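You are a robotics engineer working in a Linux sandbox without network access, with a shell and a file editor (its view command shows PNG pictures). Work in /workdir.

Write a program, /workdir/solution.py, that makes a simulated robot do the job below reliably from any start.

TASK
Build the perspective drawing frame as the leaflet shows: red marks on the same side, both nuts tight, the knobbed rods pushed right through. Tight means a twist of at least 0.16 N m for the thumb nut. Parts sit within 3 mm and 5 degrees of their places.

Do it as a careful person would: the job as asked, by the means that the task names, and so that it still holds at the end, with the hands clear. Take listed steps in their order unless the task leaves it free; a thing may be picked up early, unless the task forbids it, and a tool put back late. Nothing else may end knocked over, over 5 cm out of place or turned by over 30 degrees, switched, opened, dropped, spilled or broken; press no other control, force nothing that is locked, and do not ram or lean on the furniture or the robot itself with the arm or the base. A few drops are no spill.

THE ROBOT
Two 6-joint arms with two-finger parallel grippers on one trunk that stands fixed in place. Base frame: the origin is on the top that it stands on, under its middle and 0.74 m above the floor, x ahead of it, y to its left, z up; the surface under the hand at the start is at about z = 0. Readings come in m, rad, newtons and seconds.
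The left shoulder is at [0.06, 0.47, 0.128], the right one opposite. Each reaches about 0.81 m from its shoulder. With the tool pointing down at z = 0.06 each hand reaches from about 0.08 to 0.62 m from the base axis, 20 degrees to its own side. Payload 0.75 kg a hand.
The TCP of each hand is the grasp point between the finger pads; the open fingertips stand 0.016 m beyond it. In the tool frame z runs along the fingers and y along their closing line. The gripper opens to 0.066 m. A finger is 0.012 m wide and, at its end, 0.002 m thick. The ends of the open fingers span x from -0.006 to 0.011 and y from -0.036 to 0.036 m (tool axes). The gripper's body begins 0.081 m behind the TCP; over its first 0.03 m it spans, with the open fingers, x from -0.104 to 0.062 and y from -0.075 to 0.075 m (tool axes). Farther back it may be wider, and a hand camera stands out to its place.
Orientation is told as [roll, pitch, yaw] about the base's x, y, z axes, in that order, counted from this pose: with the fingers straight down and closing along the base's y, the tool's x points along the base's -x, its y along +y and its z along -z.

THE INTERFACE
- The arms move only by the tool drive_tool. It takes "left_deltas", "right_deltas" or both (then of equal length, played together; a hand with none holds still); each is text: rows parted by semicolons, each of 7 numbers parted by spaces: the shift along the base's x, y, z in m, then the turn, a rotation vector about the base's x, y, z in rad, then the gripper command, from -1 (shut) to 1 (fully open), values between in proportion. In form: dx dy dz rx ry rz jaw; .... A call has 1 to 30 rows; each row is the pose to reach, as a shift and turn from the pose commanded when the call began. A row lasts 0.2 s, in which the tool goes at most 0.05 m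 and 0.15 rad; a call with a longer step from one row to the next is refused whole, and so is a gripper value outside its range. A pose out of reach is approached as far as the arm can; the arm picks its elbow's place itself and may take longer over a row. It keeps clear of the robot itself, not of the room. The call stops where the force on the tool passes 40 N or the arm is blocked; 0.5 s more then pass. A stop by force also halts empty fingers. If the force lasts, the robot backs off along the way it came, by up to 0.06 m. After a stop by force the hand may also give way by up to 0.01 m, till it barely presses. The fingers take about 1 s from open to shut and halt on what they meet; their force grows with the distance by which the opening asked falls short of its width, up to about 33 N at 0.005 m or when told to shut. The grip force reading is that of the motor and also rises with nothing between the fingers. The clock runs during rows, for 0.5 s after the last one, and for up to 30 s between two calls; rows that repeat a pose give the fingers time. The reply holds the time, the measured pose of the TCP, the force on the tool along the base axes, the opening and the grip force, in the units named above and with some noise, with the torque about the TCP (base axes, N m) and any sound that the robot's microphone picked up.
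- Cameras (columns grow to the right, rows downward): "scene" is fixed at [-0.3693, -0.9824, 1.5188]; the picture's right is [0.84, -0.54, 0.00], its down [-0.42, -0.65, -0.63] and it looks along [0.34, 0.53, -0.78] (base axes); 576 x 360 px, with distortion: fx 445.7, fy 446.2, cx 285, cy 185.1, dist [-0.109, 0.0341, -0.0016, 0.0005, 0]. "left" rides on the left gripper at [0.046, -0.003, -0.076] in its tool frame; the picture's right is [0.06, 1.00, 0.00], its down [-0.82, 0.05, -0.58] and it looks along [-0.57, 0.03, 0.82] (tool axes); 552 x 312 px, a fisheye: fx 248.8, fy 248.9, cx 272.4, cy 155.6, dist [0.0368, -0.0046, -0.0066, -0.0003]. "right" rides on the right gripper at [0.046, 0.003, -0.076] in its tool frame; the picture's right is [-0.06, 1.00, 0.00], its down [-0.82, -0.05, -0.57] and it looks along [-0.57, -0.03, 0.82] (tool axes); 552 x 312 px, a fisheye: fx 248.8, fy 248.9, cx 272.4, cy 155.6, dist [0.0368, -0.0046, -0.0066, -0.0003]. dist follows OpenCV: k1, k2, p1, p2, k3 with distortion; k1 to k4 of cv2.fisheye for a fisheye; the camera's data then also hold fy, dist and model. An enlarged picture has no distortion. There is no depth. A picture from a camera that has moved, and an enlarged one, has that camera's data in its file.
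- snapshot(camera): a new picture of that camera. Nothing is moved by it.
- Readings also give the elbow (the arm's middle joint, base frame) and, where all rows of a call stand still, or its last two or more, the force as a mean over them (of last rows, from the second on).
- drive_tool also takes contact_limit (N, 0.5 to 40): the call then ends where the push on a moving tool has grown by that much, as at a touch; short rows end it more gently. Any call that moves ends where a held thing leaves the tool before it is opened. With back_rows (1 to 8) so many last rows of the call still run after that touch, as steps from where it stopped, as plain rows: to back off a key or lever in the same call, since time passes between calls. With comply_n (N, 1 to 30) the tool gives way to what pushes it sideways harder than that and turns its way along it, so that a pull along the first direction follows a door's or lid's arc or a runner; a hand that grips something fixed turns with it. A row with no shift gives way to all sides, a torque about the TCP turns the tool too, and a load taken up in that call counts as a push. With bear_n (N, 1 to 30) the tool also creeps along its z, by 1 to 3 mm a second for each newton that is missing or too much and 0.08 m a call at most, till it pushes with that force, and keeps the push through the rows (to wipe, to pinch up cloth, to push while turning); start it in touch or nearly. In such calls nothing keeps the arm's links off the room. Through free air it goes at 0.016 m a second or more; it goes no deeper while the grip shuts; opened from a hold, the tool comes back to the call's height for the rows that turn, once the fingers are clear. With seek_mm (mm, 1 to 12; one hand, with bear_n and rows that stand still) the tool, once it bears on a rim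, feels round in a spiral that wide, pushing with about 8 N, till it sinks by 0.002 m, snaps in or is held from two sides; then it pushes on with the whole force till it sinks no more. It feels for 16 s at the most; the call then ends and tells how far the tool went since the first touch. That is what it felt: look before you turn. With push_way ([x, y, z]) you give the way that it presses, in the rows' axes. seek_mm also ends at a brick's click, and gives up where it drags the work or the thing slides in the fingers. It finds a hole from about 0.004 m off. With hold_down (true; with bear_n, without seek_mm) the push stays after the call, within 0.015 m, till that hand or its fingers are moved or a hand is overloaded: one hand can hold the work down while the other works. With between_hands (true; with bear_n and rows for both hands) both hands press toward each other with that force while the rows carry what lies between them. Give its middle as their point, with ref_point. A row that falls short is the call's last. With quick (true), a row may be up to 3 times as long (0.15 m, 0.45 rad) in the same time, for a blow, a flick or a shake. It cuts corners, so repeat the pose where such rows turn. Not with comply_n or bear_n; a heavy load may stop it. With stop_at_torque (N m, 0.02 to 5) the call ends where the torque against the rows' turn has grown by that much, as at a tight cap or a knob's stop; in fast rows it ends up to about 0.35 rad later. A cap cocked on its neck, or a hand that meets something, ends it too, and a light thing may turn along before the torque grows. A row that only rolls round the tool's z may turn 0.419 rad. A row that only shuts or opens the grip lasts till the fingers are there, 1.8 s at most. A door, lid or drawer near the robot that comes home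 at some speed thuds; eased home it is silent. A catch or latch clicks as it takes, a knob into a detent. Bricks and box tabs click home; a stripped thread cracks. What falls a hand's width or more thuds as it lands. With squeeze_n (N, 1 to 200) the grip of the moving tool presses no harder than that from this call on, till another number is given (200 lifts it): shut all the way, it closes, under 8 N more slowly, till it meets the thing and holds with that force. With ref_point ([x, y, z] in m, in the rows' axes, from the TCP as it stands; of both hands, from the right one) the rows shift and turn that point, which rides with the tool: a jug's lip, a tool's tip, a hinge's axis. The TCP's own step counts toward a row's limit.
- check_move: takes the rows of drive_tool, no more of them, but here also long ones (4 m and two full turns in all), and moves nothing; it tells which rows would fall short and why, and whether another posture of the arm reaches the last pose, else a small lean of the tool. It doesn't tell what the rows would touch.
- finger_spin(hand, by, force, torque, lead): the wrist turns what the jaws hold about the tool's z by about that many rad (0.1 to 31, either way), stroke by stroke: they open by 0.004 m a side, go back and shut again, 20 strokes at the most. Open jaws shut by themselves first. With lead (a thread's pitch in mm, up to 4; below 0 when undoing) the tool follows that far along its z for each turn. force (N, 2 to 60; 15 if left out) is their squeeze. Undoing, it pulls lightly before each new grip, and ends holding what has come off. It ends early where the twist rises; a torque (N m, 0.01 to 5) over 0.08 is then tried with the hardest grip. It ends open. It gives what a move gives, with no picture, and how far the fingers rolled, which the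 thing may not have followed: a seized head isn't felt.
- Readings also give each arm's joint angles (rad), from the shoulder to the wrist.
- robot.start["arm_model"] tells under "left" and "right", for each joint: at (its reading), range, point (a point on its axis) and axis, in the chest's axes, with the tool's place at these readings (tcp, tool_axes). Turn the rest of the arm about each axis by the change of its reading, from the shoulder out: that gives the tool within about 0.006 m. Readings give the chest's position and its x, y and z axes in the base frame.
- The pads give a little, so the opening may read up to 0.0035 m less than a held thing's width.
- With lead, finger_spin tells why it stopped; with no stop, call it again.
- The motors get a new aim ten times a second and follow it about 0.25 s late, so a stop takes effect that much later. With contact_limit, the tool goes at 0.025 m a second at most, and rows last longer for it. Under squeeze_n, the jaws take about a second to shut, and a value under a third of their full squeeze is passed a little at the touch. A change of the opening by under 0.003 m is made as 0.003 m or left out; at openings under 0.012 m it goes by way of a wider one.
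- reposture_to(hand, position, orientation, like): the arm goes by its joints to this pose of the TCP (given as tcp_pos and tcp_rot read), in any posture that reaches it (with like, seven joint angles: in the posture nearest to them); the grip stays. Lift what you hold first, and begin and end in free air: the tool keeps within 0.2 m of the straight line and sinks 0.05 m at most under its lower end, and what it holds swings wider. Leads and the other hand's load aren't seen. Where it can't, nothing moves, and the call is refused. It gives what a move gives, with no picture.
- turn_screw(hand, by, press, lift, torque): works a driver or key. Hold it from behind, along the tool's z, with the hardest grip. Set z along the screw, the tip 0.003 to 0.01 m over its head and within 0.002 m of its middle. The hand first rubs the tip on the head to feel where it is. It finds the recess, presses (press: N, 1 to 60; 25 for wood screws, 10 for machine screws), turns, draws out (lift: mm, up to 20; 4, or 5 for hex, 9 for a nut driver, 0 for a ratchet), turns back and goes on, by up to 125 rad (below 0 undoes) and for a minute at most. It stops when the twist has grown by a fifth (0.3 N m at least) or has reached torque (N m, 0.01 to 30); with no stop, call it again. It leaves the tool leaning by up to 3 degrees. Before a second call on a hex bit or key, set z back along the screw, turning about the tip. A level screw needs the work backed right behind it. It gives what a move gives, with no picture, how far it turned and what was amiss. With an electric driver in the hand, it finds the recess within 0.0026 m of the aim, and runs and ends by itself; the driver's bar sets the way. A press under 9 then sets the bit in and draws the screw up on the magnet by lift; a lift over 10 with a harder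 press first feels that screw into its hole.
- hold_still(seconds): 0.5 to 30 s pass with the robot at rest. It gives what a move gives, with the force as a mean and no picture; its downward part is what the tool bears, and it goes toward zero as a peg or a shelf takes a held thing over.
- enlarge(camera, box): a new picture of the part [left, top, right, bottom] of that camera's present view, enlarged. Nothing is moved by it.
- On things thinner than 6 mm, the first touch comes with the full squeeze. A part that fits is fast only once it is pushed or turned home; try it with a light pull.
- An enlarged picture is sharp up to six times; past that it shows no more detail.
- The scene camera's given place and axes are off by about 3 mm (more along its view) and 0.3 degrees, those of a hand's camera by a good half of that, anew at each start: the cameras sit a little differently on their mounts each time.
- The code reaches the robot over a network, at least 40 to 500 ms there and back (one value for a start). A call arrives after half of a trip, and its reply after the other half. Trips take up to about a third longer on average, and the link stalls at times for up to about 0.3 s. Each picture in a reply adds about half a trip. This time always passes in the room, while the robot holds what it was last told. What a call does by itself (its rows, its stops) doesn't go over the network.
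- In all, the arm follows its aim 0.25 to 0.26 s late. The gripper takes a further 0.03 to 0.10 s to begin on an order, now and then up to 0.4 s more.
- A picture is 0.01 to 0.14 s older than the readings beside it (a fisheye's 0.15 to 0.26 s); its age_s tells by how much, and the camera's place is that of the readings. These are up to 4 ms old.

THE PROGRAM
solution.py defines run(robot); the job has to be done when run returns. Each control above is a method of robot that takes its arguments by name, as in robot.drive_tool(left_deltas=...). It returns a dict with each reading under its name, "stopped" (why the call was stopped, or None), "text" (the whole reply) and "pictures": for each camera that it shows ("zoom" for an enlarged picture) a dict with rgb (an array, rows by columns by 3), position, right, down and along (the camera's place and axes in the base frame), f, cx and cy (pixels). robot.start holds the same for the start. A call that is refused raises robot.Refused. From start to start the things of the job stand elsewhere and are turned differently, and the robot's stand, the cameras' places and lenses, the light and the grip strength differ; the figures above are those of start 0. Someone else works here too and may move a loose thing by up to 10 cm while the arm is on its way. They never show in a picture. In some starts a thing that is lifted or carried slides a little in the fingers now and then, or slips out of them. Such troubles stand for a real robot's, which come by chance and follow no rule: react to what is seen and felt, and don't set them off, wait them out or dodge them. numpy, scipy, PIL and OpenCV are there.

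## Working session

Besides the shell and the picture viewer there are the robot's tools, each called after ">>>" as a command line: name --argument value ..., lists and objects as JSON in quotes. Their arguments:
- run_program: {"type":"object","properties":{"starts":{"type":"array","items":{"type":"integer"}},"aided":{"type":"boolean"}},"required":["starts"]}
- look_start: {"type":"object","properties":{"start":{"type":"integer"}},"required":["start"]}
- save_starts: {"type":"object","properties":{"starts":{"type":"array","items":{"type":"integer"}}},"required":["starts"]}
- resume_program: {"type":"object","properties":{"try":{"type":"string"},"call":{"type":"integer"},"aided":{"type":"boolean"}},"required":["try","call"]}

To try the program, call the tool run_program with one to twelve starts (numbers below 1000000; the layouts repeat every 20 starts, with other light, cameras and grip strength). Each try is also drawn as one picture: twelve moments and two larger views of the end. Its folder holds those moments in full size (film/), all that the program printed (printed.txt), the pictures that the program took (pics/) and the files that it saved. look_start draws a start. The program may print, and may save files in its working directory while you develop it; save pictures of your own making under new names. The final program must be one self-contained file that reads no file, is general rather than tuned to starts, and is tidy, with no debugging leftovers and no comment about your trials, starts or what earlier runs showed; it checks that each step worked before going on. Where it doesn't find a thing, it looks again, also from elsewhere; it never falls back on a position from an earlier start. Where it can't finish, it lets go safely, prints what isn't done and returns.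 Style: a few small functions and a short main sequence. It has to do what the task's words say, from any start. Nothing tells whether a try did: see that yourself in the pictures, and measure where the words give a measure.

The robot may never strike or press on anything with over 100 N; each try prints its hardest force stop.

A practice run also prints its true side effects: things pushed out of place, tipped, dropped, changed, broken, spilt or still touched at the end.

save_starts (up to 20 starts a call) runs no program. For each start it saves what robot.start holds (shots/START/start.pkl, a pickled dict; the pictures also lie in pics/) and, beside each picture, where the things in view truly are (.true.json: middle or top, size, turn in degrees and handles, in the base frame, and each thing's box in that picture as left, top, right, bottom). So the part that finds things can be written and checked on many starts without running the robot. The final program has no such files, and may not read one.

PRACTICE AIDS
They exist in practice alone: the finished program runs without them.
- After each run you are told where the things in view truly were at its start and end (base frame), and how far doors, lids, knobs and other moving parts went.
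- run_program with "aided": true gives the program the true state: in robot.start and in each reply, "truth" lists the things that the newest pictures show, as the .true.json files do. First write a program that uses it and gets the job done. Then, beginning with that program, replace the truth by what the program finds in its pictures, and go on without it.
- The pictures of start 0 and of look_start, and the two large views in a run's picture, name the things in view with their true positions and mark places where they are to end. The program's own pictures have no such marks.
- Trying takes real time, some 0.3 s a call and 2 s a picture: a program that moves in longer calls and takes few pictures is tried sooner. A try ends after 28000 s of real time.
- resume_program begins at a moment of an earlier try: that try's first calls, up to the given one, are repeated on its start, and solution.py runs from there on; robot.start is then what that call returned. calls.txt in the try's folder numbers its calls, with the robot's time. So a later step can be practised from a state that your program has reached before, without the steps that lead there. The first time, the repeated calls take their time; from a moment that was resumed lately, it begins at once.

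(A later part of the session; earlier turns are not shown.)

```bash
cd /workdir; cat src/a_geom.py src/b_kin.py src/c_shape.py src/d_parts.py
```

```text
import collections
import contextlib
import functools
import itertools
import math

import cv2
import numpy as np
from scipy.linalg import block_diag
from scipy.optimize import least_squares
from scipy.spatial import ConvexHull
from scipy.spatial.transform import Rotation

MM = 0.001
DEG = math.pi / 180
X, Y, Z = np.eye(3)


# ---------------------------------------------------------------- geometry

def unit(v):
    v = np.asarray(v, float)
    return v / (np.linalg.norm(v, axis=-1, keepdims=True) + 1e-12)


def norm(v):
    return float(np.linalg.norm(v))


def rot(v):
    return cv2.Rodrigues(np.asarray(v, float))[0]


def rotvec(R):
    return Rotation.from_matrix(R).as_rotvec()


def pose(R=None, p=(0, 0, 0)):
    T = np.eye(4)
    if R is not None:
        T[:3, :3] = R
    T[:3, 3] = p
    return T


def shift(p):
    return pose(None, p)


def turn(v):
    return pose(rot(v))


def twist(d):
    return pose(rot(d[3:]), d[:3])


def inv(T):
    return pose(T[:3, :3].T, -T[:3, :3].T @ T[:3, 3])


def apply(T, P):
    return np.asarray(P, float) @ T[:3, :3].T + T[:3, 3]


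def wrap(a):
    return (a + math.pi) % (2 * math.pi) - math.pi


def yaw_of(T):
    return math.atan2(T[1, 0], T[0, 0])


def flat(x, y, yaw, z=0.0):
    return pose(rot(Z * yaw), (x, y, z))


def angle(a, b):
    return math.atan2(norm(np.cross(a, b)), float(np.dot(a, b)))


def swing(a, b):
    """The shortest turn that takes direction a to direction b."""
    return rot(unit(np.cross(a, b)) * angle(a, b))


def gap(A, B):
    """Shift and rotation vector, in base axes, that take pose A to pose B."""
    return np.r_[B[:3, 3] - A[:3, 3], rotvec(B[:3, :3] @ A[:3, :3].T)]


def moved(A, d):
    return pose(rot(d[3:]) @ A[:3, :3], A[:3, 3] + d[:3])


# ---------------------------------------------------------------- the arms' geometry

DOWN = np.diag([-1.0, 1.0, -1.0])
SIDE = {"left": -1, "right": 1}
UPPER_ARM, ELBOW_BEND, FOREARM, HAND_LENGTH = 0.30594, 0.19740, 0.300, 0.1997
JOINT_LOW = np.array([-1.2, -1.4, 0.4, -2.6, 0.1, -3.054])
JOINT_HIGH = np.array([2.2, 1.222, 2.9, 2.6, 2.199, 3.054])
LENS = np.array([0.046, 0.0, -0.076])


def shoulder(side):
    return np.array([0.06, -0.47 * SIDE[side], 0.128])


def arm_frames(side, q):
    """Tool pose, and a point and the axis of each joint, for six joint angles."""
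    s = SIDE[side]
    R1 = rot(Z * s * q[0])
    elbow = shoulder(side) + R1 @ rot(Y * (q[1] + ELBOW_BEND)) @ Z * UPPER_ARM
    R3 = R1 @ rot(Y * (q[1] + q[2]))
    wrist = elbow + R3[:, 2] * FOREARM
    R4 = R3 @ rot(Z * s * q[3])
    R6 = R4 @ rot(Y * q[4]) @ rot(Z * s * q[5])
    points = np.array([shoulder(side), shoulder(side), elbow, wrist, wrist, wrist])
    axes = np.array([Z * s, R1[:, 1], R1[:, 1], R3[:, 2] * s, R4[:, 1], R6[:, 2] * s])
    return pose(R6, wrist + R6[:, 2] * HAND_LENGTH), points, axes


def jacobian(side, q):
    T, points, axes = arm_frames(side, q)
    return np.vstack([np.cross(axes, T[:3, 3] - points).T, axes.T])


def joint_angles(side, T):
    """Joint angles (..., 6) for tool poses (..., 4, 4), with the wrist bent downward; out of reach, the arm is straight."""
    s = SIDE[side]
    w = T[..., :3, 3] - T[..., :3, 2] * HAND_LENGTH - shoulder(side)
    heading, far = np.arctan2(w[..., 1], w[..., 0]), np.linalg.norm(w, axis=-1)
    lift = np.arccos(np.clip((UPPER_ARM ** 2 + far ** 2 - FOREARM ** 2) / (2 * UPPER_ARM * far), -1, 1))
    fold = np.arccos(np.clip((far ** 2 - UPPER_ARM ** 2 - FOREARM ** 2) / (2 * UPPER_ARM * FOREARM), -1, 1))
    upper = np.arccos(w[..., 2] / far) - lift
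    ch, sh, cf, sf = np.cos(heading), np.sin(heading), np.cos(upper + fold), np.sin(upper + fold)
    back = np.stack([ch * cf, sh * cf, -sf, -sh, ch, 0 * ch, ch * sf, sh * sf, cf], -1)
    M = back.reshape(*ch.shape, 3, 3) @ T[..., :3, :3]
    roll, spin = np.arctan2(M[..., 1, 2], M[..., 0, 2]), np.arctan2(M[..., 2, 1], -M[..., 2, 0])
    pitch = np.arccos(np.clip(M[..., 2, 2], -1, 1))
    return np.stack([s * heading, upper - ELBOW_BEND, fold + ELBOW_BEND, s * roll, pitch, s * spin], -1)


def leeway(q):
    """How far each joint is from its limits, and the wrist from standing right over the shoulder."""
    out = UPPER_ARM * np.sin(q[..., 1:2] + ELBOW_BEND) + FOREARM * np.sin(q[..., 1:2] + q[..., 2:3])
    return np.concatenate([np.minimum(q - JOINT_LOW, JOINT_HIGH - q), 5 * (out - 0.06)], -1)


def within_limits(q, margin):
    return leeway(q).min(-1) > margin


def read_pose(reply, side):
    return pose(Rotation.from_euler("xyz", reply[side + "_tcp_rot"]).as_matrix() @ DOWN, reply[side + "_tcp_pos"])


def read_joints(reply, side):
    """The six joint readings, refined by the reading of the tool's pose."""
    q = np.delete(np.array(reply[side + "_joint angles"], float), 2)
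    trust = np.array([4, 4, 4, 0.4, 0.4, 0.4])
    J = jacobian(side, q) * trust[:, None]
    return q + np.linalg.solve(J.T @ J + np.eye(6), J.T @ (trust * gap(arm_frames(side, q)[0], read_pose(reply, side))))


# ---------------------------------------------------------------- shapes

class Shape:
    """Edges and solids of a rigid part, built from measures in millimetres."""

    def __init__(self):
        self.lines, self.tubes, self.solids, self.corners, self.skin = [], [], [], [], np.zeros((0, 3))

    def solid(self, points):
        points = np.array(points, float) * MM
        hull = ConvexHull(points)
        self.corners.append(points)
        self.solids.append(np.unique(hull.equations.round(7), axis=0))
        ribs = points[np.unique(np.sort(hull.simplices[:, [0, 1, 1, 2, 2, 0]].reshape(-1, 2)), axis=0)]
        skin = np.vstack([points] + [np.linspace(a, b, int(norm(b - a) / 0.006) + 2) for a, b in ribs])
        self.skin = np.vstack([self.skin, skin[np.unique(np.round(skin / 0.004), axis=0, return_index=True)[1]]])
        return self

    def add(self, other, T):
        """Take in another shape that stands at this pose."""
        R = T[:3, :3]
        self.lines += [np.r_[apply(T, l[:6].reshape(2, 3)).ravel(), (l[6:].reshape(3, 3) @ R.T).ravel()] for l in other.lines]
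        self.tubes += [np.r_[apply(T, t[:6].reshape(2, 3)).ravel(), t[6:]] for t in other.tubes]
        self.corners += [apply(T, points) for points in other.corners]
        self.solids += [planes @ inv(T) for planes in other.solids]
        self.skin = np.vstack([self.skin, apply(T, other.skin)])
        return self

    def line(self, a, b, face, other=None, dark=(0, 0, 0)):
        """An edge between two faces; dark points to the side of a hole."""
        other = face if other is None else other
        self.lines.append(np.r_[np.multiply(a, MM), np.multiply(b, MM), face, other, dark])
        return self

    def block(self, lo, hi):
        return self.solid(list(itertools.product(*zip(lo, hi))))

    def box(self, lo, hi, skip=lambda mid: False):
        self.block(lo, hi)
        for k, (s, t) in itertools.product(range(3), itertools.product((0, 1), repeat=2)):
            i, j = (k + 1) % 3, (k + 2) % 3
            a, b = np.array(lo, float), np.array(hi, float)
            a[i] = b[i] = (lo, hi)[s][i]
            a[j] = b[j] = (lo, hi)[t][j]
            if not skip((a + b) / 2):
                self.line(a, b, np.eye(3)[i] * (2 * s - 1), np.eye(3)[j] * (2 * t - 1))
        return self

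    def outline(self, points, face, hole=False, walls=False):
        points = np.array(points, float)
        mid = points.mean(0)
        for a, b in zip(points, np.roll(points, -1, 0)):
            inward = unit(np.cross(face, b - a))
            inward *= np.sign(inward @ (mid - a))
            self.line(a, b, face, -inward if walls else None, inward * hole)
        return self

    def slot(self, x, y, z, wide, deep):
        corners = [(x + i * wide / 2, y + j * deep / 2, z) for i, j in ((-1, -1), (1, -1), (1, 1), (-1, 1))]
        return self.outline(corners, Z, hole=True)

    def ring(self, mid, face, radius, hole=False, walls=False):
        return self.outline(circle(mid, face, radius, 16, 1.013), face, hole, walls)

    def tube(self, a, b, ra, rb=None):
        rb = ra if rb is None else rb
        axis = unit(np.subtract(b, a))
        self.tubes.append(np.r_[a, b, ra, rb] * MM)
        return self.solid(np.vstack([circle(a, axis, ra, 10), circle(b, axis, rb, 10)]))

    def edges(self, eye):
        """The lines that face a camera at eye, with the outlines of round bodies."""
        found = list(self.lines)
        for tube in self.tubes:
            a, b, ra, rb = tube[:3], tube[3:6], tube[6], tube[7]
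            axis = unit(b - a)
            off = eye - a - axis * ((eye - a) @ axis)
            c = (ra + (rb - ra) * ((eye - a) @ axis) / norm(b - a)) / max(norm(off), 1e-6)
            if abs(c) < 0.8:
                for side in (-1, 1):
                    n = unit(off) * c + side * math.sqrt(1 - c * c) * unit(np.cross(axis, off))
                    look = unit(eye - a)
                    found.append(np.r_[a + n * ra, b + n * rb, look, look, 0, 0, 0])
        found = np.array(found).reshape(-1, 15)
        look = unit(eye - (found[:, :3] + found[:, 3:6]) / 2)
        facing = np.maximum((found[:, 6:9] * look).sum(1), (found[:, 9:12] * look).sum(1))
        return found[facing > 0.12]

    def hides(self, eye, points, margin):
        """Which of the points lie behind this shape, seen from eye."""
        hidden = np.zeros(len(points), bool)
        rays = points - eye
        for planes in self.solids:
            start = planes[:, :3] @ eye + planes[:, 3] - margin
            if start.max() < 0:
                continue
            rate = rays @ planes[:, :3].T
            rate[np.abs(rate) < 1e-12] = 1e-12
            t = -start / rate
            enter = np.where(rate < 0, t, 0).max(1)
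            leave = np.where(rate > 0, t, 1).min(1)
            hidden |= np.maximum(enter, 0) < np.minimum(leave, 1)
        return hidden

    def bounds(self):
        return np.array([[f(points, 0) for points in self.corners] for f in (np.min, np.max)])

    def distance(self, points, cap):
        """About how far the nearest of the points is from the solids, up to cap; below zero inside."""
        lo, hi = self.bounds[0] - cap, self.bounds[1] + cap
        points = points[((points > lo.min(0)) & (points < hi.max(0))).all(1)]
        if len(points):
            for k in np.flatnonzero(((lo < points.max(0)) & (hi > points.min(0))).all(1)):
                cap = min(cap, (self.solids[k][:, :3] @ points.T + self.solids[k][:, 3:]).max(0).min())
        return cap

    def apart(self, other, T, cap):
        """About how far this shape is from another that stands at this pose."""
        return other.distance(apply(inv(T), self.skin), self.distance(apply(T, other.skin), cap))


def circle(mid, axis, radius, count, grow=1.0):
    u = unit(np.cross(axis, X if abs(axis[0]) < 0.9 else Y))
    v = np.cross(axis, u)
    t = np.arange(count)[:, None] * 2 * math.pi / count
    return np.asarray(mid, float) + radius * grow * (np.cos(t) * u + np.sin(t) * v)


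class Body:
    """Something with a pose, in the world or riding on a parent."""

    jitter = np.zeros((6, 6))

    def __init__(self, name, shape=None, T=None, parent=None):
        self.name, self.shape, self.parent = name, shape, parent
        self.T = np.eye(4) if T is None else T

    @property
    def world(self):
        return self.T if self.parent is None else self.parent.world @ self.T

    def chain(self):
        return [self] + (self.parent.chain() if self.parent else [])

    def attach(self, parent):
        self.T = self.world if parent is None else inv(parent.world) @ self.world
        self.parent = parent

    def rates(self):
        return np.eye(6)

    def correct(self, change):
        self.T = self.T @ twist(change)


# ---------------------------------------------------------------- the parts (millimetres)

def board_shape():
    shape = Shape().box((-120, -100, 8), (120, 100, 25), lambda m: m[1] == 100 and m[2] > 20 or (m[2], m[1]) == (25, 0))
    shape.box((-120, 40, 25), (120, 100, 37), lambda m: m[2] == 25 and m[1] != 40)
    for s in (-1, 1):
        shape.line((120 * s, -100, 25), (120 * s, 40, 25), Z, X * s).slot(91 * s, 65, 37, 14, 18)
    for x in (-40, 0, 40):
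        shape.ring((x, 75, 37), Z, 4.2, hole=True)
    return shape.slot(0, -75, 25, 14.4, 10.4)


def stand_shape():
    return Shape().box((-100, -60, 0), (100, 60, 30), lambda m: m[2] == 0).slot(60, 35, 30, 14.4, 10.4)


def rest_shape():
    shape = Shape().box((-85, -45, 0), (85, 45, 5), lambda m: m[2] < 5)
    for s in (-1, 1):
        shape.box((75 * s - 5, -45, 5), (75 * s + 5, 45, 23.5), lambda m: m[2] == 5)
    return shape


def upright_shape():
    shape = Shape().box((-11, -13, 0), (11, 13, 120)).box((-6.6, -8.6, -24), (6.6, 8.6, 0), lambda m: m[2] == 0)
    for s, z in itertools.product((-1, 1), (40, 80)):
        shape.ring((11 * s, 0, z), X * s, 6)
    return shape.tube((0, 0, 120), (0, 0, 143), 3).ring((0, 0, 144.5), Z, 2.6)


def pointed_shape(length):
    shape = Shape().tube((0, 0, 5), (0, 0, length), 2.5).tube((0, 0, 0), (0, 0, 5), 1.1, 2.5)
    return shape.ring((0, 0, 0), -Z, 1.1, walls=True).ring((0, 0, 5), -Z, 2.5, walls=True)


def rod_shape():
    return pointed_shape(153).tube((0, 0, 153), (0, 0, 158), 2.5, 1.1).ring((0, 0, 158), Z, 1.1, walls=True)


def rail_shape():
    shape = Shape().box((-108, -17, 0), (108, 17, 16))
    for x, y, r in ((-91, -4, 3.3), (91, -4, 3.3), (-40, 6, 2.8), (0, 6, 2.8), (40, 6, 2.8)):
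        shape.ring((x, y, 16), Z, r, hole=True)
    return shape.outline([(-30, -17, 16), (30, -17, 16), (30, -9, 16), (-30, -9, 16)], Z)


def nut_shape():
    shape = Shape().tube((0, 0, 6.8), (0, 0, 17), 11.7).tube((0, 0, 0), (0, 0, 6.8), 6.8)
    for z, face, radius in ((0, -Z, 6.8), (17, Z, 11.45)):
        shape.ring((0, 0, z), face, radius, walls=True).ring((0, 0, z), face, 3.12, hole=True)
    return shape.ring((0, 0, 6.8), -Z, 11.7, walls=True)


def knobbed_shape():
    shape = pointed_shape(212).tube((0, 0, 212), (0, 0, 230), 7.5)
    return shape.ring((0, 0, 212), -Z, 7.5, walls=True).ring((0, 0, 230), Z, 7.5, walls=True)


def post_shape():
    shape = Shape().box((-11, -8, 0), (11, 8, 47)).box((-6.9, -4.9, -14), (6.9, 4.9, 0), lambda m: m[2] == 0)
    return shape.slot(0, 0, 47, 12.6, 5.8)


def peep_shape():
    shape = Shape().box((-6, -2.5, 0), (6, 2.5, 16), lambda m: m[2] == 16)
    shape.box((-9.8, -2.5, 16), (9.8, 2.5, 24.5), lambda m: m[2] == 24.5 or (m[0], m[2]) == (0, 16))
    shape.solid(np.vstack([circle((0, y, 40), Y, 18, 16) for y in (-2.5, 2.5)]))
    for s in (-1, 1):
        shape.ring((0, 2.5 * s, 40), Y * s, 18, walls=True).ring((0, 2.5 * s, 40), Y * s, 4.8)
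    return shape


def leaflet_shape():
    corners = [(x, y, z) for x in (-210, 210) for y, z in ((-96, 0), (46, 265), (96, 0))]
    return Shape().solid(corners).outline([corners[k] for k in (0, 1, 4, 3)], unit((0, -265, 142)), hole=-1)


def robot_shape():
    shape = Shape().tube((0, 0, 0), (0, 0, 80), 53).tube((0, 0, 80), (0, 0, 135), 36).tube((0, 0, 135), (0, 0, 600), 22)
    for side in SIDE:
        foot = shoulder(side) / MM * (1, 1, 0)
        shape.tube(foot, foot + Z * 25, 108, 80).tube(foot, foot + Z * 160, 75)
    return shape


@functools.cache
def hand_shape(opening_mm):
    """The gripper's body, camera and fingers, with the fingertips' outlines as the camera sees them."""
    shape = Shape().block((-34, -75, -114), (36, 75, -81)).block((-104, -28, -155), (0, 28, -90))
    shape.block((-116, -28, -155), (0, 28, -115)).block((25, -24, -105), (64, 24, -62)).block((-42, -42, -225), (42, 42, -110))
    rings = ((16.1, -1.1, 8.9, -0.1, 1.5), (-25, -16, 16.8, 4, 20.3), (-81, -30, 26, 9, 42))
    for s in (-1, 1):
        tip, mid, root = ([(x, s * (opening_mm / 2 + y), z) for x in (x0, x1) for y in (y0, y1)] for z, x0, x1, y0, y1 in rings)
        shape.solid(tip + mid).solid(mid + root)
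        shape.line(tip[2], tip[0], -Z, dark=Y * s).line(tip[0], mid[0], -Z, dark=Y * s).line(tip[3], mid[3], -Z, dark=-X)
    return shape


Hold = collections.namedtuple("Hold", "pose width cost overlap")
Kind = collections.namedtuple("Kind", "shape twins rests holds spare_holds", defaults=[[np.eye(4)], [np.eye(4)], [], []])


def at(x, y, z):
    return shift(np.array([x, y, z]) * MM)


def spins(count):
    return np.array([turn(Z * k * 2 * math.pi / count) for k in range(count)])


def lying(height, spin=0):
    return at(0, 0, height) @ turn(Y * 90 * DEG) @ turn(Z * spin * DEG)


def holds(places, widths, tilts, pad=np.eye(4)):
    """Ways to grip a part from above at a point of the pads. The widths go evenly round it; a tilt brings the camera nearer to its foot."""
    return [Hold(at(*place) @ spin @ turn(-Y * tilt * DEG) @ pose(DOWN) @ inv(pad), width * MM, cost + tilt_cost, 16 * MM - pad[2, 3])
            for place, cost in places.items() for spin, width in zip(spins(len(widths)), widths) if width
            for tilt, tilt_cost in tilts.items()]


TILTS = {0: 0, 8: 0.1, 16: 0.5, 24: 1.5, 32: 3, -8: 1}
ACROSS, ANYHOW = {-45: 7.5, -60: 7.5, -75: 7, -90: 7}, {60: 8, 90: 7, 120: 8, -60: 8, -90: 7, -120: 8}
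PINCH, KNOB, SHAFT, SHORT = at(3.9, 0, 13.6), at(3.5, 0, 10), at(3, 0, 8), at(2, 0, 7)
KINDS = {
    "board": Kind(board_shape()),
    "leaflet": Kind(leaflet_shape()),
    "stand": Kind(stand_shape()),
    "rest": Kind(rest_shape()),
    "upright": Kind(upright_shape(), spins(2), [lying(11), lying(13, 90)],
                    holds({(0, 0, 97): 0, (0, 0, 70): 0.5}, [26, 22] * 2, TILTS) + holds({(0, 0, 100): 0}, [26, 22] * 2, ACROSS),
                    holds({(0, 0, 25): 2, (0, 0, 60): 1, (0, 0, 100): 2}, [26, 22] * 2, ANYHOW, SHORT)),
    "rod": Kind(rod_shape(), spins(16), [lying(2.5)],
                holds({(0, 0, 135): 0, (0, 0, 110): 0.5}, [5] * 16, TILTS)
                + holds({(0, 0, 140): 0, (0, 0, 120): 0.5}, [5] * 2, ACROSS, PINCH),
                holds({(0, 0, z): 1 + abs(z - 79) / 25 for z in (29, 54, 79, 104, 129)}, [5] * 2, ANYHOW, PINCH)),
    "rail": Kind(rail_shape(), spins(1), [np.eye(4)],
                 holds({(x, 0, 21): abs(x) / 20 for x in range(-60, 61, 20)}, [34, 0] * 2, {0: 0, 12: 0.5, -12: 0.5, 24: 1.5, -24: 1.5})),
    "nut": Kind(nut_shape(), spins(16), [np.eye(4), lying(11.7)],
                holds({(0, 0, 22): 0}, [24] * 16, {0: 0}),
                holds({(0, 0, 22): 0}, [24] * 16, {15: 1, 30: 2})
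                + holds({(0, 0, 12): 7}, [24] * 16, dict.fromkeys((45, -45, 90, -90, 135, -135), 0), at(3.9, 0, 10))),
    "knobbed rod": Kind(knobbed_shape(), spins(4), [lying(5)],
                        holds({(0, 0, 222.5): 0}, [15] * 4, {-38: 0.5, -45: 0, -53: 0.3, -60: 1}, KNOB)
                        + holds({(0, 0, 150): 0, (0, 0, 180): 0}, [5] * 4, {-70: 0, -80: 0.5, -90: 1}, SHAFT),
                        holds({(0, 0, 90): 2, (0, 0, 150): 1, (0, 0, 195): 2}, [5] * 4, ANYHOW, PINCH)),
    "post": Kind(post_shape(), spins(2), [at(0, 0, 14), lying(11), lying(8, 90)],
                 holds({(0, 0, 33): 0}, [16, 22] * 2, TILTS | ACROSS | {45: 5, 60: 6}, SHORT),
                 holds({(0, 0, 22): 1}, [16, 22] * 2, ANYHOW | {135: 9, -135: 9}, SHORT)),
    "peep sight": Kind(peep_shape(), spins(2), [lying(2.5, 90)],
                       holds({(0, 0, 50): 0}, [5, 0] * 2, TILTS | {0: 1.5, 8: 1}) + holds({(0, 0, 46): 4}, [0, 36] * 2, TILTS)
                       + holds({(0, 0, 43): 7}, [5, 0] * 2, dict.fromkeys((45, -45, 70, -70), 0), at(3.9, 0, 9))
                       + holds({(0, 0, 40): 0}, [0, 36] * 2, {45: 8, 60: 7.5} | ACROSS, PINCH),
                       holds({(0, 0, 40): 1}, [0, 36] * 2, ANYHOW, PINCH)),
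}
LANDINGS = {"upright": [at(0, 0, 24)], "rod": [at(0, 0, 6)], "peep sight": [at(0, 0, 14), at(0, 0, 5.7) @ turn(Y * 72 * DEG), at(0, 0, 5) @ turn(Y * 52 * DEG)],
            "nut": [at(0, 0, 17) @ pose(DOWN), at(0, 0, 5.6) @ turn(Y * 55 * DEG)]}
BEECH, BRASS, STEEL, BLACK = (4.85, 0.57, 0.47), (4.8, 0.5, 0.7), (5.1, 0.05, 0.03), (3.85, 0.05, 0.03)
COLOURS = {"upright": BEECH, "rail": BEECH, "post": BEECH, "rod": BRASS, "knobbed rod": BRASS, "nut": STEEL, "peep sight": BLACK}
STOCK = {
    "stand": [("upright", at(x, 35, 30)) for x in (-70, -5)] + [("rod", at(x, -35, 6)) for x in (-75, -30, 15)]
    + [("peep sight", at(65, -35, 14))],
    "rest": [("knobbed rod", at(-112, y, 0) @ lying(20.5)) for y in (-25, 25)],
}
STAND_HOLES = STOCK["stand"] + [("post", at(60, 35, 30))]
```

```bash
cd /workdir; cat src/e_vision.py; cat src/g_room.py
```

```text
# ---------------------------------------------------------------- pictures

TABLE = ((-0.05, -0.62), (0.78, 0.62))


def camera_pose(picture):
    u, _, vt = np.linalg.svd(np.column_stack([picture[k] for k in ("right", "down", "along")]))
    return pose(u @ vt, picture["position"])


class View:
    """An enlarged picture (free of distortion), and the state of the hand whose camera took it."""

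    def __init__(self, picture, camera):
        self.camera, self.joints, self.jaws = camera, camera.parent.q, camera.parent.shape
        self.f, self.mid = picture["f"], np.array([picture["cx"], picture["cy"]])
        self.rgb = np.asarray(picture["rgb"])
        self.size = np.array(self.rgb.shape[1::-1])
        self.tone = tones(cv2.GaussianBlur(self.rgb.astype(np.float32), (0, 0), 0.8))
        self.maps = {}

    def recall(self):
        """Set the model of the hand as it stood when the picture was taken."""
        self.camera.parent.read(self.joints)
        self.camera.parent.shape = self.jaws

    @property
    def eye(self):
        return self.camera.world[:3, 3]

    def project(self, points):
        q = apply(inv(self.camera.world), points)
        return q[..., :2] / np.maximum(q[..., 2:], 1e-4) * self.f + self.mid

    def inside(self, pixels, margin=2):
        return ((pixels > margin) & (pixels < self.size - 1 - margin)).all(-1)

    def edge_maps(self, blur):
        """For eight slants, at half size: how near an edge of that slant is, within blur pixels."""
        if not self.maps:
            tone = cv2.GaussianBlur(self.tone, (0, 0), 0.8)
            gx, gy = (cv2.Sobel(tone, cv2.CV_32F, 1 - k, k, scale=0.25) for k in (0, 1))
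            xx, xy, yy = (gx * gx).sum(-1), (gx * gy).sum(-1), (gy * gy).sum(-1)
            size, slant = np.hypot(xx - yy, 2 * xy) ** 0.5, np.arctan2(2 * xy, xx - yy)
            size = np.maximum(size - cv2.blur(size, (9, 9)) - 0.012, 0)
            self.maps[0] = [(255 * size / (size + 0.03) * np.clip(3 * np.cos(slant - k * math.pi / 4) - 1.8, 0, 1))
                            .astype(np.uint8) for k in range(8)]
        if blur not in self.maps:
            disc = cv2.getStructuringElement(cv2.MORPH_ELLIPSE, (blur // 2 * 2 + 1,) * 2)
            self.maps[blur] = np.array([cv2.GaussianBlur(cv2.dilate(m, disc), (0, 0), 0.4 * blur)[::2, ::2]
                                        for m in self.maps[0]])
        return self.maps[blur] / np.float32(255)


def tones(rgb):
    """Brightness and two colour axes, on a scale where shade matters little."""
    r, g, b = np.moveaxis(np.log(rgb + 14), -1, 0)
    return np.stack([(r + g + b) / 3, 2.0 * (r - g), 1.2 * (g - b)], -1).astype(np.float32)


def likeness(view, colour, reach):
    """For each pixel, from 0 to 1: how much like the colour the picture is within reach of it."""
    unlike = view.tone * 0 if colour is None else (view.tone - np.float32(colour)) / np.float32([0.8, 0.28, 0.28])
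    return cv2.dilate(np.exp(-(unlike ** 2).sum(-1)), np.ones((2 * reach + 1,) * 2))


def sample(image, pixels):
    shape = pixels.shape[:-1]
    maps = pixels.reshape(shape[0], -1, 2).astype(np.float32)
    return cv2.remap(image, maps, None, cv2.INTER_LINEAR, borderMode=cv2.BORDER_REPLICATE).reshape(*shape, -1)


def along_lines(lines, count):
    """Points spread along lines, each with its tangent and dark side; and the line of each."""
    index = np.repeat(np.arange(len(lines)), count)
    part = (np.arange(len(index)) - np.repeat(np.cumsum(count) - count, count) + 0.5) / count[index]
    a, b = lines[index, :3], lines[index, 3:6]
    return np.column_stack([a + (b - a) * part[:, None], unit(b - a), lines[index, 12:]]), index


def edge_points(view, body, others, spacing=5.0):
    """Points on the body's visible edges: place, tangent and dark side in its own axes, and weight."""
    T = body.world
    eye = apply(inv(T), view.eye)
    lines = body.shape.edges(eye)
    span = np.linalg.norm(view.project(apply(T, lines[:, :3])) - view.project(apply(T, lines[:, 3:6])), axis=1)
    count = np.clip(np.round(span / spacing), 1, 60).astype(int)
    table, index = along_lines(lines, count)
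    table = np.column_stack([table, np.minimum(span / count / spacing, 1)[index]])
    table = table[view.inside(view.project(apply(T, table[:, :3])))]
    table = table[~body.shape.hides(eye, table[:, :3], -0.15 * MM)]
    for other in others:
        if other is not body and len(table):
            back = inv(other.world)
            near = table[:, :3] + unit(eye - table[:, :3]) * 2 * MM
            table = table[~other.shape.hides(apply(back, view.eye), apply(back @ T, near), 0.3 * MM)]
    return table


def image_edges(view, body, table):
    """World points, pixels, picture normals and signs toward the dark side of edge points."""
    T = body.world
    points = apply(T, table[:, :3])
    pixels = view.project(points)
    along = unit(view.project(apply(T, table[:, :3] + 1e-4 * table[:, 3:6])) - pixels)
    normal = along[:, ::-1] * (1, -1)
    dark = np.sign(((view.project(apply(T, table[:, :3] + 1e-4 * table[:, 6:9])) - pixels) * normal).sum(1))
    return points, pixels, normal, dark * table[:, 6:9].any(1)


def edge_strength(view, pixels, normal, dark, reach):
    """How much the picture changes across each edge point, for shifts along its normal."""
    steps = np.arange(-reach - 2, reach + 3)
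    line = pixels[:, None] + normal[:, None] * steps[None, :, None]
    along = (normal[:, ::-1] * (-1, 1))[:, None]
    tone = sum(sample(view.tone, line + along * k) for k in (-1.5, 0, 1.5)) / 3
    change = tone[:, 2:] - tone[:, :-2]
    light = np.exp(tone[..., 0])
    light = (light[:, 2:] - light[:, :-2]) / cv2.blur(light, (7, 1))[:, 1:-1]
    strength = np.sqrt(light ** 2 + (change[..., 1:] ** 2).sum(-1))
    return np.where(light * dark[:, None] > 0, 0, strength)


def nearest_edges(strength, spread):
    """Offset and weight of the likeliest edge on each line of strengths."""
    left, mid, right = strength[:, :-2], strength[:, 1:-1], strength[:, 2:]
    reach = mid.shape[1] // 2
    exact = np.arange(-reach, reach + 1) + np.clip(0.5 * (right - left) / np.maximum(2 * mid - left - right, 1e-6), -0.5, 0.5)
    worth = np.where((mid >= left) & (mid > right) & (mid > 0.04), mid / (mid + 0.1), 0)
    best = np.argmax(worth * np.exp(-0.5 * (exact / spread) ** 2), 1)
    rows = np.arange(len(mid))
    return exact[rows, best], worth[rows, best]


def pixel_rates(view, body, points, free):
    """How the pixels of the body's points move as each free body shifts and turns in its own axes."""
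    C = view.camera.world
    q = apply(inv(C), points)
    pull = (C[:3, :2].T[None] - (q[:, :2] / q[:, 2:])[:, :, None] * C[:3, 2]) * (view.f / q[:, 2])[:, None, None]
    blocks = []
    for other in free:
        T = other.world
        sign = (other in body.chain()) - (other in view.camera.chain())
        blocks += [sign * pull @ T[:3, :3], sign * np.cross((points - T[:3, 3])[:, None], pull) @ T[:3, :3]]
    return np.concatenate(blocks, -1)


def slants(normal):
    return np.round(np.arctan2(normal[..., 1], normal[..., 0]) / math.pi * 8).astype(int) % 8


def best_apart(draws, scores, scale, count):
    """The best of the draws, no two of them within one step of the scale."""
    order, best = draws[np.argsort(-scores)[:20 * count]], []
    while len(order) and len(best) < count:
        best.append(order[0])
        order = order[np.linalg.norm((order - order[0]) / scale, axis=1) > 1]
    return np.array(best)


# ---------------------------------------------------------------- searching a picture for a shape

def template(shape, rest, count=64):
    """Points along the edges that a resting shape shows from above and around: place, tangent and two faces of each."""
    found = []
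    for eye in apply(inv(rest), [(0, 0, 5), (3, 3, 5), (3, -3, 5), (-3, 3, 5), (-3, -3, 5)]):
        lines = shape.edges(eye)
        length = np.linalg.norm(np.cross(lines[:, 3:6] - lines[:, :3], unit(eye)), axis=1) * np.where(lines[:, 12:].any(1), 2, 1)
        table, index = along_lines(lines, np.round(length / length.sum() * 600).astype(int))
        found.append(np.c_[table[:, :6], lines[index, 6:12]][~shape.hides(eye, table[:, :3], -0.15 * MM)])
    found = np.vstack(found)
    found = found[np.linspace(0, len(found) - 1, count).astype(int)].reshape(-1, 4, 3) @ rest[:3, :3].T
    found[:, 0] += rest[:3, 3]
    return found


def open_maps(view, blur, covers, colour):
    """Maps of the edges that border on a colour; they count for half where known things cover the picture, and are neutral at its rim."""
    maps = view.edge_maps(blur) * likeness(view, colour, blur // 2 + 2)[::2, ::2]
    cover = np.zeros(maps.shape[1:], np.uint8)
    for points in covers.corners:
        if apply(inv(view.camera.world), points)[:, 2].min() > 0.004:
            cv2.fillConvexPoly(cover, cv2.convexHull(np.round(view.project(points) / 2).astype(np.int32)), 1)
    maps[:, cover > 0] = 0.04 + maps[:, cover > 0] / 2
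    maps[:, [0, -1]] = maps[:, :, [0, -1]] = 0.12
    return maps


def edge_scores(view, maps, edges, spots):
    """The mean of the edge maps along those edges that face the camera, for each spot (x, y, yaw)."""
    back, scores = inv(view.camera.world), []
    for part in np.array_split(spots, len(spots) // 1000 + 1):
        c, s, none = np.cos(part[:, 2]), np.sin(part[:, 2]), np.zeros(len(part))
        R = back[:3, :3] @ np.array([[c, -s, none], [s, c, none], [none, none, none + 1]]).transpose(2, 0, 1)
        q, tangent, *faces = (R.astype(np.float32) @ vectors for vectors in edges.transpose(1, 2, 0).astype(np.float32))
        q += apply(back, part * (1, 1, 0))[:, :, None]
        xy = q[:, :2] / np.maximum(q[:, 2:], 0.01)
        along = tangent[:, :2] - xy * tangent[:, 2:]
        u, v = (np.clip((xy[:, k] * view.f + view.mid[k]) / 2, 0, maps.shape[2 - k] - 1).astype(np.int32) for k in (0, 1))
        slant = np.round(np.arctan2(-along[:, 0], along[:, 1]) * (8 / math.pi)).astype(np.int32) & 7
        weight = np.hypot(along[:, 0], along[:, 1]) * (np.minimum(*((q * face).sum(1) for face in faces)) < 0)
        scores.append((maps[slant, v, u] * weight).sum(1) / (weight.sum(1) + 1))
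    return np.concatenate(scores)


def sightings(view, shape, colour, rest, covers, area, yaws, count=3):
    """The likeliest poses, with scores, at which the shape rests in an area of the table."""
    edges = template(shape, rest)
    points = edges[:, 0]
    radius = np.linalg.norm(points[:, :2], axis=1).max()
    pixel = (view.eye[2] - points[:, 2].mean()) / view.f
    blurs = (20, 14, 8) if radius > 60 * pixel else (8, 5, 3)
    scale, rng = np.array([1, 1, 1 / radius]) * pixel, np.random.default_rng(0)
    step = 0.8 * blurs[0] * scale
    grid = np.mgrid[area[0][0]:area[1][0]:step[0], area[0][1]:area[1][1]:step[1]].reshape(2, -1).T
    grid = grid[view.inside(view.project(np.c_[grid, np.full(len(grid), points[:, 2].mean())]), -0.3 * radius / pixel)]
    grid = grid[~covers.hides(view.eye, np.c_[grid, np.full(len(grid), points[:, 2].min() + 2 * MM)], 0)]
    spots = np.array([np.c_[grid, np.full(len(grid), yaw)] for yaw in np.arange(*yaws, step[2])]).reshape(-1, 3)
    if not len(spots):
        return []
    for blur in blurs + blurs[-1:]:
        maps = open_maps(view, blur, covers, colour)
        scores = edge_scores(view, maps, edges[::3 if blur == blurs[0] else 1], spots)
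        best = best_apart(spots, scores, 1.2 * blur * scale, 100)
        spots = np.repeat(best, 30, 0)
        spots += rng.normal(size=spots.shape) * 0.35 * blur * scale * (np.arange(len(spots)) % 30 > 0)[:, None]
    best = best_apart(best, edge_scores(view, maps, edges, best), np.array([0.4 * radius, 0.4 * radius, 0.8]), count)
    return [(score, flat(*spot) @ rest) for score, spot in zip(edge_scores(view, maps, edges, best), best)]


# ---------------------------------------------------------------- fitting a shape to a picture

def spread(shift_mm, turn_deg):
    """A pose covariance from the spreads along and about a body's own axes."""
    return np.diag(np.maximum(np.r_[np.broadcast_to(shift_mm, 3) * MM, np.broadcast_to(turn_deg, 3) * DEG], 1e-5) ** 2)


class Fit:
    """Moves the free bodies, within their joint covariance, till the body's edges meet the picture's."""

    def __init__(self, view, body, free, cov, others):
        self.view, self.body, self.free, self.others = view, body, free, others
        self.first = [b.T for b in free]
        self.cov, self.prior = cov, np.linalg.inv(cov)
        self.seen, self.share = 0.0, 0.0

    def place(self, poses):
        for body, T in zip(self.free, poses):
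            body.T = T

    def nudge(self, change):
        self.place([b.T @ twist(d) for b, d in zip(self.free, change.reshape(-1, 6))])

    def gone(self):
        return np.concatenate([gap(np.eye(4), inv(T) @ b.T) for T, b in zip(self.first, self.free)])

    def refine(self, reaches):
        for step, reach in enumerate(reaches):
            if step % 2 == 0:
                table = edge_points(self.view, self.body, self.others)
            if not len(table):
                self.seen, self.share = 0.0, 0.0
                break
            points, pixels, normal, dark = image_edges(self.view, self.body, table)
            offset, worth = nearest_edges(edge_strength(self.view, pixels, normal, dark, reach), 0.6 * reach)
            weight = table[:, 9] * np.where(dark != 0, 2.0, 1.0)
            self.seen, self.pixels = weight.sum(), pixels
            close = np.clip(0.3 * MM * self.view.f / np.linalg.norm(points - self.view.eye, axis=1), 1.3, 2.4)
            self.share = weight[(worth > 0) & (np.abs(offset) < close)].sum() / max(self.seen, 12)
            J = (pixel_rates(self.view, self.body, points, self.free) * normal[:, :, None]).sum(1)
            gone, change = self.gone(), np.zeros(len(self.prior))
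            for scale in (0.6 * reach, 0.35 * reach, 0.25 * reach):
                w = worth * weight / (1 + ((offset - J @ change) / max(scale, 0.6)) ** 2) ** 2 / max(0.5 * reach, 1.5) ** 2
                self.cov = np.linalg.inv(J.T @ (J * w[:, None]) + self.prior)
                change = self.cov @ (J.T @ (w * offset) - self.prior @ gone)
            self.nudge(change)
        return self

    def guesses(self, count):
        """Changes of the free poses, drawn from their covariance, under which many edges meet edges."""
        table = edge_points(self.view, self.body, self.others, 9.0)
        if len(table) < 4:
            return []
        points, pixels, normal, dark = image_edges(self.view, self.body, table)
        slant, weight = slants(normal), table[:, 9] * np.where(dark != 0, 3.0, 1.0)
        root = np.linalg.cholesky(np.linalg.inv(self.prior))
        effect = pixel_rates(self.view, self.body, points, self.free).reshape(-1, len(root)) @ root
        _, gain, ways = np.linalg.svd(effect / math.sqrt(len(table)), full_matrices=False)
        if gain[0] < 2.0:
            return []
        gain, ways, rng = gain[:6] + 1e-9, ways[:6], np.random.default_rng(0)
        draws = rng.normal(size=(3000, 6)) * 1.3 * np.clip(gain / 4, 0, 1)
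        for blur in [b for b in (14, 8, 5) if b < gain[0]] + [3, 2]:
            maps = self.view.edge_maps(blur)
            at = pixels + (draws @ ways @ effect.T).reshape(len(draws), -1, 2)
            at = np.clip(at / 2, 0, np.array(maps.shape[:0:-1]) - 1).astype(int)
            scores = maps[slant, at[..., 1], at[..., 0]] @ weight / weight.sum() - 0.004 * (draws ** 2).sum(1)
            best = best_apart(draws, scores, max(0.8 * blur, 3) / gain, 30)
            draws = np.repeat(best, 50, 0)
            jitter = rng.normal(size=draws.shape) * np.minimum(0.45 * blur / gain, 0.6) * np.clip(gain / 2, 0, 1)
            draws = draws + jitter * (np.arange(len(draws)) % 50 > 0)[:, None]
        return list(best[:count] @ ways @ root.T)

    def search(self, count=3):
        """Refine from the present poses and from a few good guesses, and keep the best."""
        results = []
        for change in [np.zeros(len(self.prior))] + self.guesses(count):
            self.place(self.first)
            self.nudge(change)
            gone = self.refine((7, 5, 3, 2)).gone()
            results.append((self.share - 0.002 * gone @ self.prior @ gone, [b.T for b in self.free]))
        self.place(max(results, key=lambda r: r[0])[1])
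        return self.refine((3, 2, 2))


def swing_to_tip(view, rod, pivot):
    """Swing a rod that points away from the camera about a pivot, till its tip is where its colour ends in the picture."""
    along = np.linspace(0.06, -0.06, 400)
    line = apply(rod.world, along[:, None] * Z)
    colour = sample(view.tone, view.project(line)[:, None])[:, 0] * (0.3, 1, 1)
    unlike = np.linalg.norm(colour - np.median(colour[:80], axis=0), axis=1)
    level = np.median(unlike[-120:]) / 2
    if level > 0.06 and view.inside(view.project(line[[0, -1]])).all():
        ray = unit(line[np.argmax(np.cumsum(np.sign(level - unlike)))] - view.eye)
        axis, rim = rod.world[:3, 2], apply(rod.world, 5 * MM * Z)
        rim = rim + 2.5 * MM * unit(np.cross(axis, np.cross(view.eye - rim, axis)))
        R = swing(rim - pivot, view.eye + ray * ((rim - view.eye) @ ray) - pivot)
        rod.T = inv(rod.parent.world) @ pose(R, pivot - R @ pivot) @ rod.world


class Belief:
    """The joint covariance of all that pictures can correct: the bodies' poses and the arms' errors."""

    def __init__(self):
        self.cov, self.slots = np.zeros((0, 0)), {}

    def reset(self, body, cov):
        if body not in self.slots:
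            self.slots[body] = slice(len(self.cov), len(self.cov) + len(cov))
            self.cov = block_diag(self.cov, cov)
        slot = self.slots[body]
        self.cov[slot], self.cov[:, slot] = 0, 0
        self.cov[slot, slot] = cov

    def loosen(self, body, cov):
        self.cov[self.slots[body], self.slots[body]] += cov

    def rates(self, free):
        rates = np.zeros((6 * len(free), len(self.cov)))
        for k, body in enumerate(free):
            rates[6 * k:6 * k + 6, self.slots[body]] = body.rates()
        return rates

    def fit(self, view, body, others, least):
        """Fit the body to the picture, and take the result in if at least this share of its edges is found."""
        free = [b for b in dict.fromkeys(view.camera.chain() + body.chain()) if b in self.slots]
        rates = self.rates(free)
        prior = rates @ self.cov @ rates.T + block_diag(*[b.jitter for b in free])
        fit = Fit(view, body, free, prior, others).search()
        gone, fit.result = fit.gone(), inv(view.camera.world) @ body.world
        fit.place(fit.first)
        if fit.share >= least:
            gain = self.cov @ rates.T @ fit.prior
            self.cov = self.cov - gain @ (prior - fit.cov) @ gain.T
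            self.cov = (self.cov + self.cov.T) / 2
            for thing, slot in self.slots.items():
                thing.correct(gain[slot] @ gone)
        return fit


# ---------------------------------------------------------------- keeping clear

ROOMY = 0.022
SWEEP = np.array([0.5, 0.5, 0.45, 0.25, 0.3, 0.15])
WANDER = np.array([0.25, 0.3, 0.35, 0.2, 0.3, 0.4])


def merged(bodies, frame=np.eye(4)):
    shape = Shape()
    for body in bodies:
        shape.add(body.shape, frame @ body.world)
    return shape


def sweep(a, b):
    """About how far the hand goes between two sets of joint angles."""
    return norm((b - a) * SWEEP)


def path_length(path):
    return sum(map(sweep, path, path[1:]))


class Room:
    """What an arm has to keep clear of."""

    def __init__(self, side, bodies):
        self.side, self.shape = side, merged(bodies)

    def clearance(self, tool, q):
        T, joints, _ = arm_frames(self.side, q)
        forearm = self.shape.distance(np.linspace(joints[2], joints[3], 8), ROOMY + 0.04) - 0.04
        return self.shape.apart(tool, T, min(forearm, (tool.skin @ T[2, :3]).min() + T[2, 3]))

    def waypoints(self, start, goal, rng):
        """Joint angles worth passing: above and behind both ends, then ever farther from the straight way."""
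        for height, end in itertools.product((0.03, 0.06, 0.1, 0.15), (start, goal)):
            T = arm_frames(self.side, end)[0]
            yield from joint_angles(self.side, np.array([shift(Z * height) @ T, T @ shift(-Z * height)]))
        for count in range(1000):
            yield start + (goal - start) * rng.uniform(-0.1, 1.1) + rng.normal(size=6) * WANDER * rng.uniform(0.2, 1 + count / 400)

    def route(self, tool, start, goal, ramp):
        """Joint angles to pass on the way. The hand keeps farther off things, by ramp, the farther it is from both ends."""
        ends = [(q, self.clearance(tool, q) - 0.002) for q in (start, goal)]

        def free(q):
            return self.clearance(tool, q) >= min([ROOMY - 0.002] + [c + ramp * max(sweep(q, end) - 0.02, 0) for end, c in ends])

        def open_leg(a, b):
            return all(free(q) for q in rng.permutation(np.linspace(a, b, int(sweep(a, b) / 0.008) + 3)[1:-1]))

        def link(paths, q):
            nearest = sorted((path + [q] for path in paths), key=path_length)
            return next((path for path in nearest[:3] + nearest[3::len(nearest) // 4 + 1] if open_leg(*path[-2:])), None)

        rng, trees, found = np.random.default_rng(0), ([[start]], [[goal]]), []
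        if open_leg(start, goal):
            return [start, goal]
        for q in self.waypoints(start, goal, rng):
            if within_limits(q, 0.08) and free(q):
                links = [link(paths, q) for paths in trees]
                for paths, path in zip(trees, links):
                    paths += [path] if path else []
                found += [links[0] + links[1][-2::-1]] if all(links) else []
            if len(found) >= 6:
                break
        return min(found, key=lambda path: path_length(path) + 0.05 * len(path), default=None)
```

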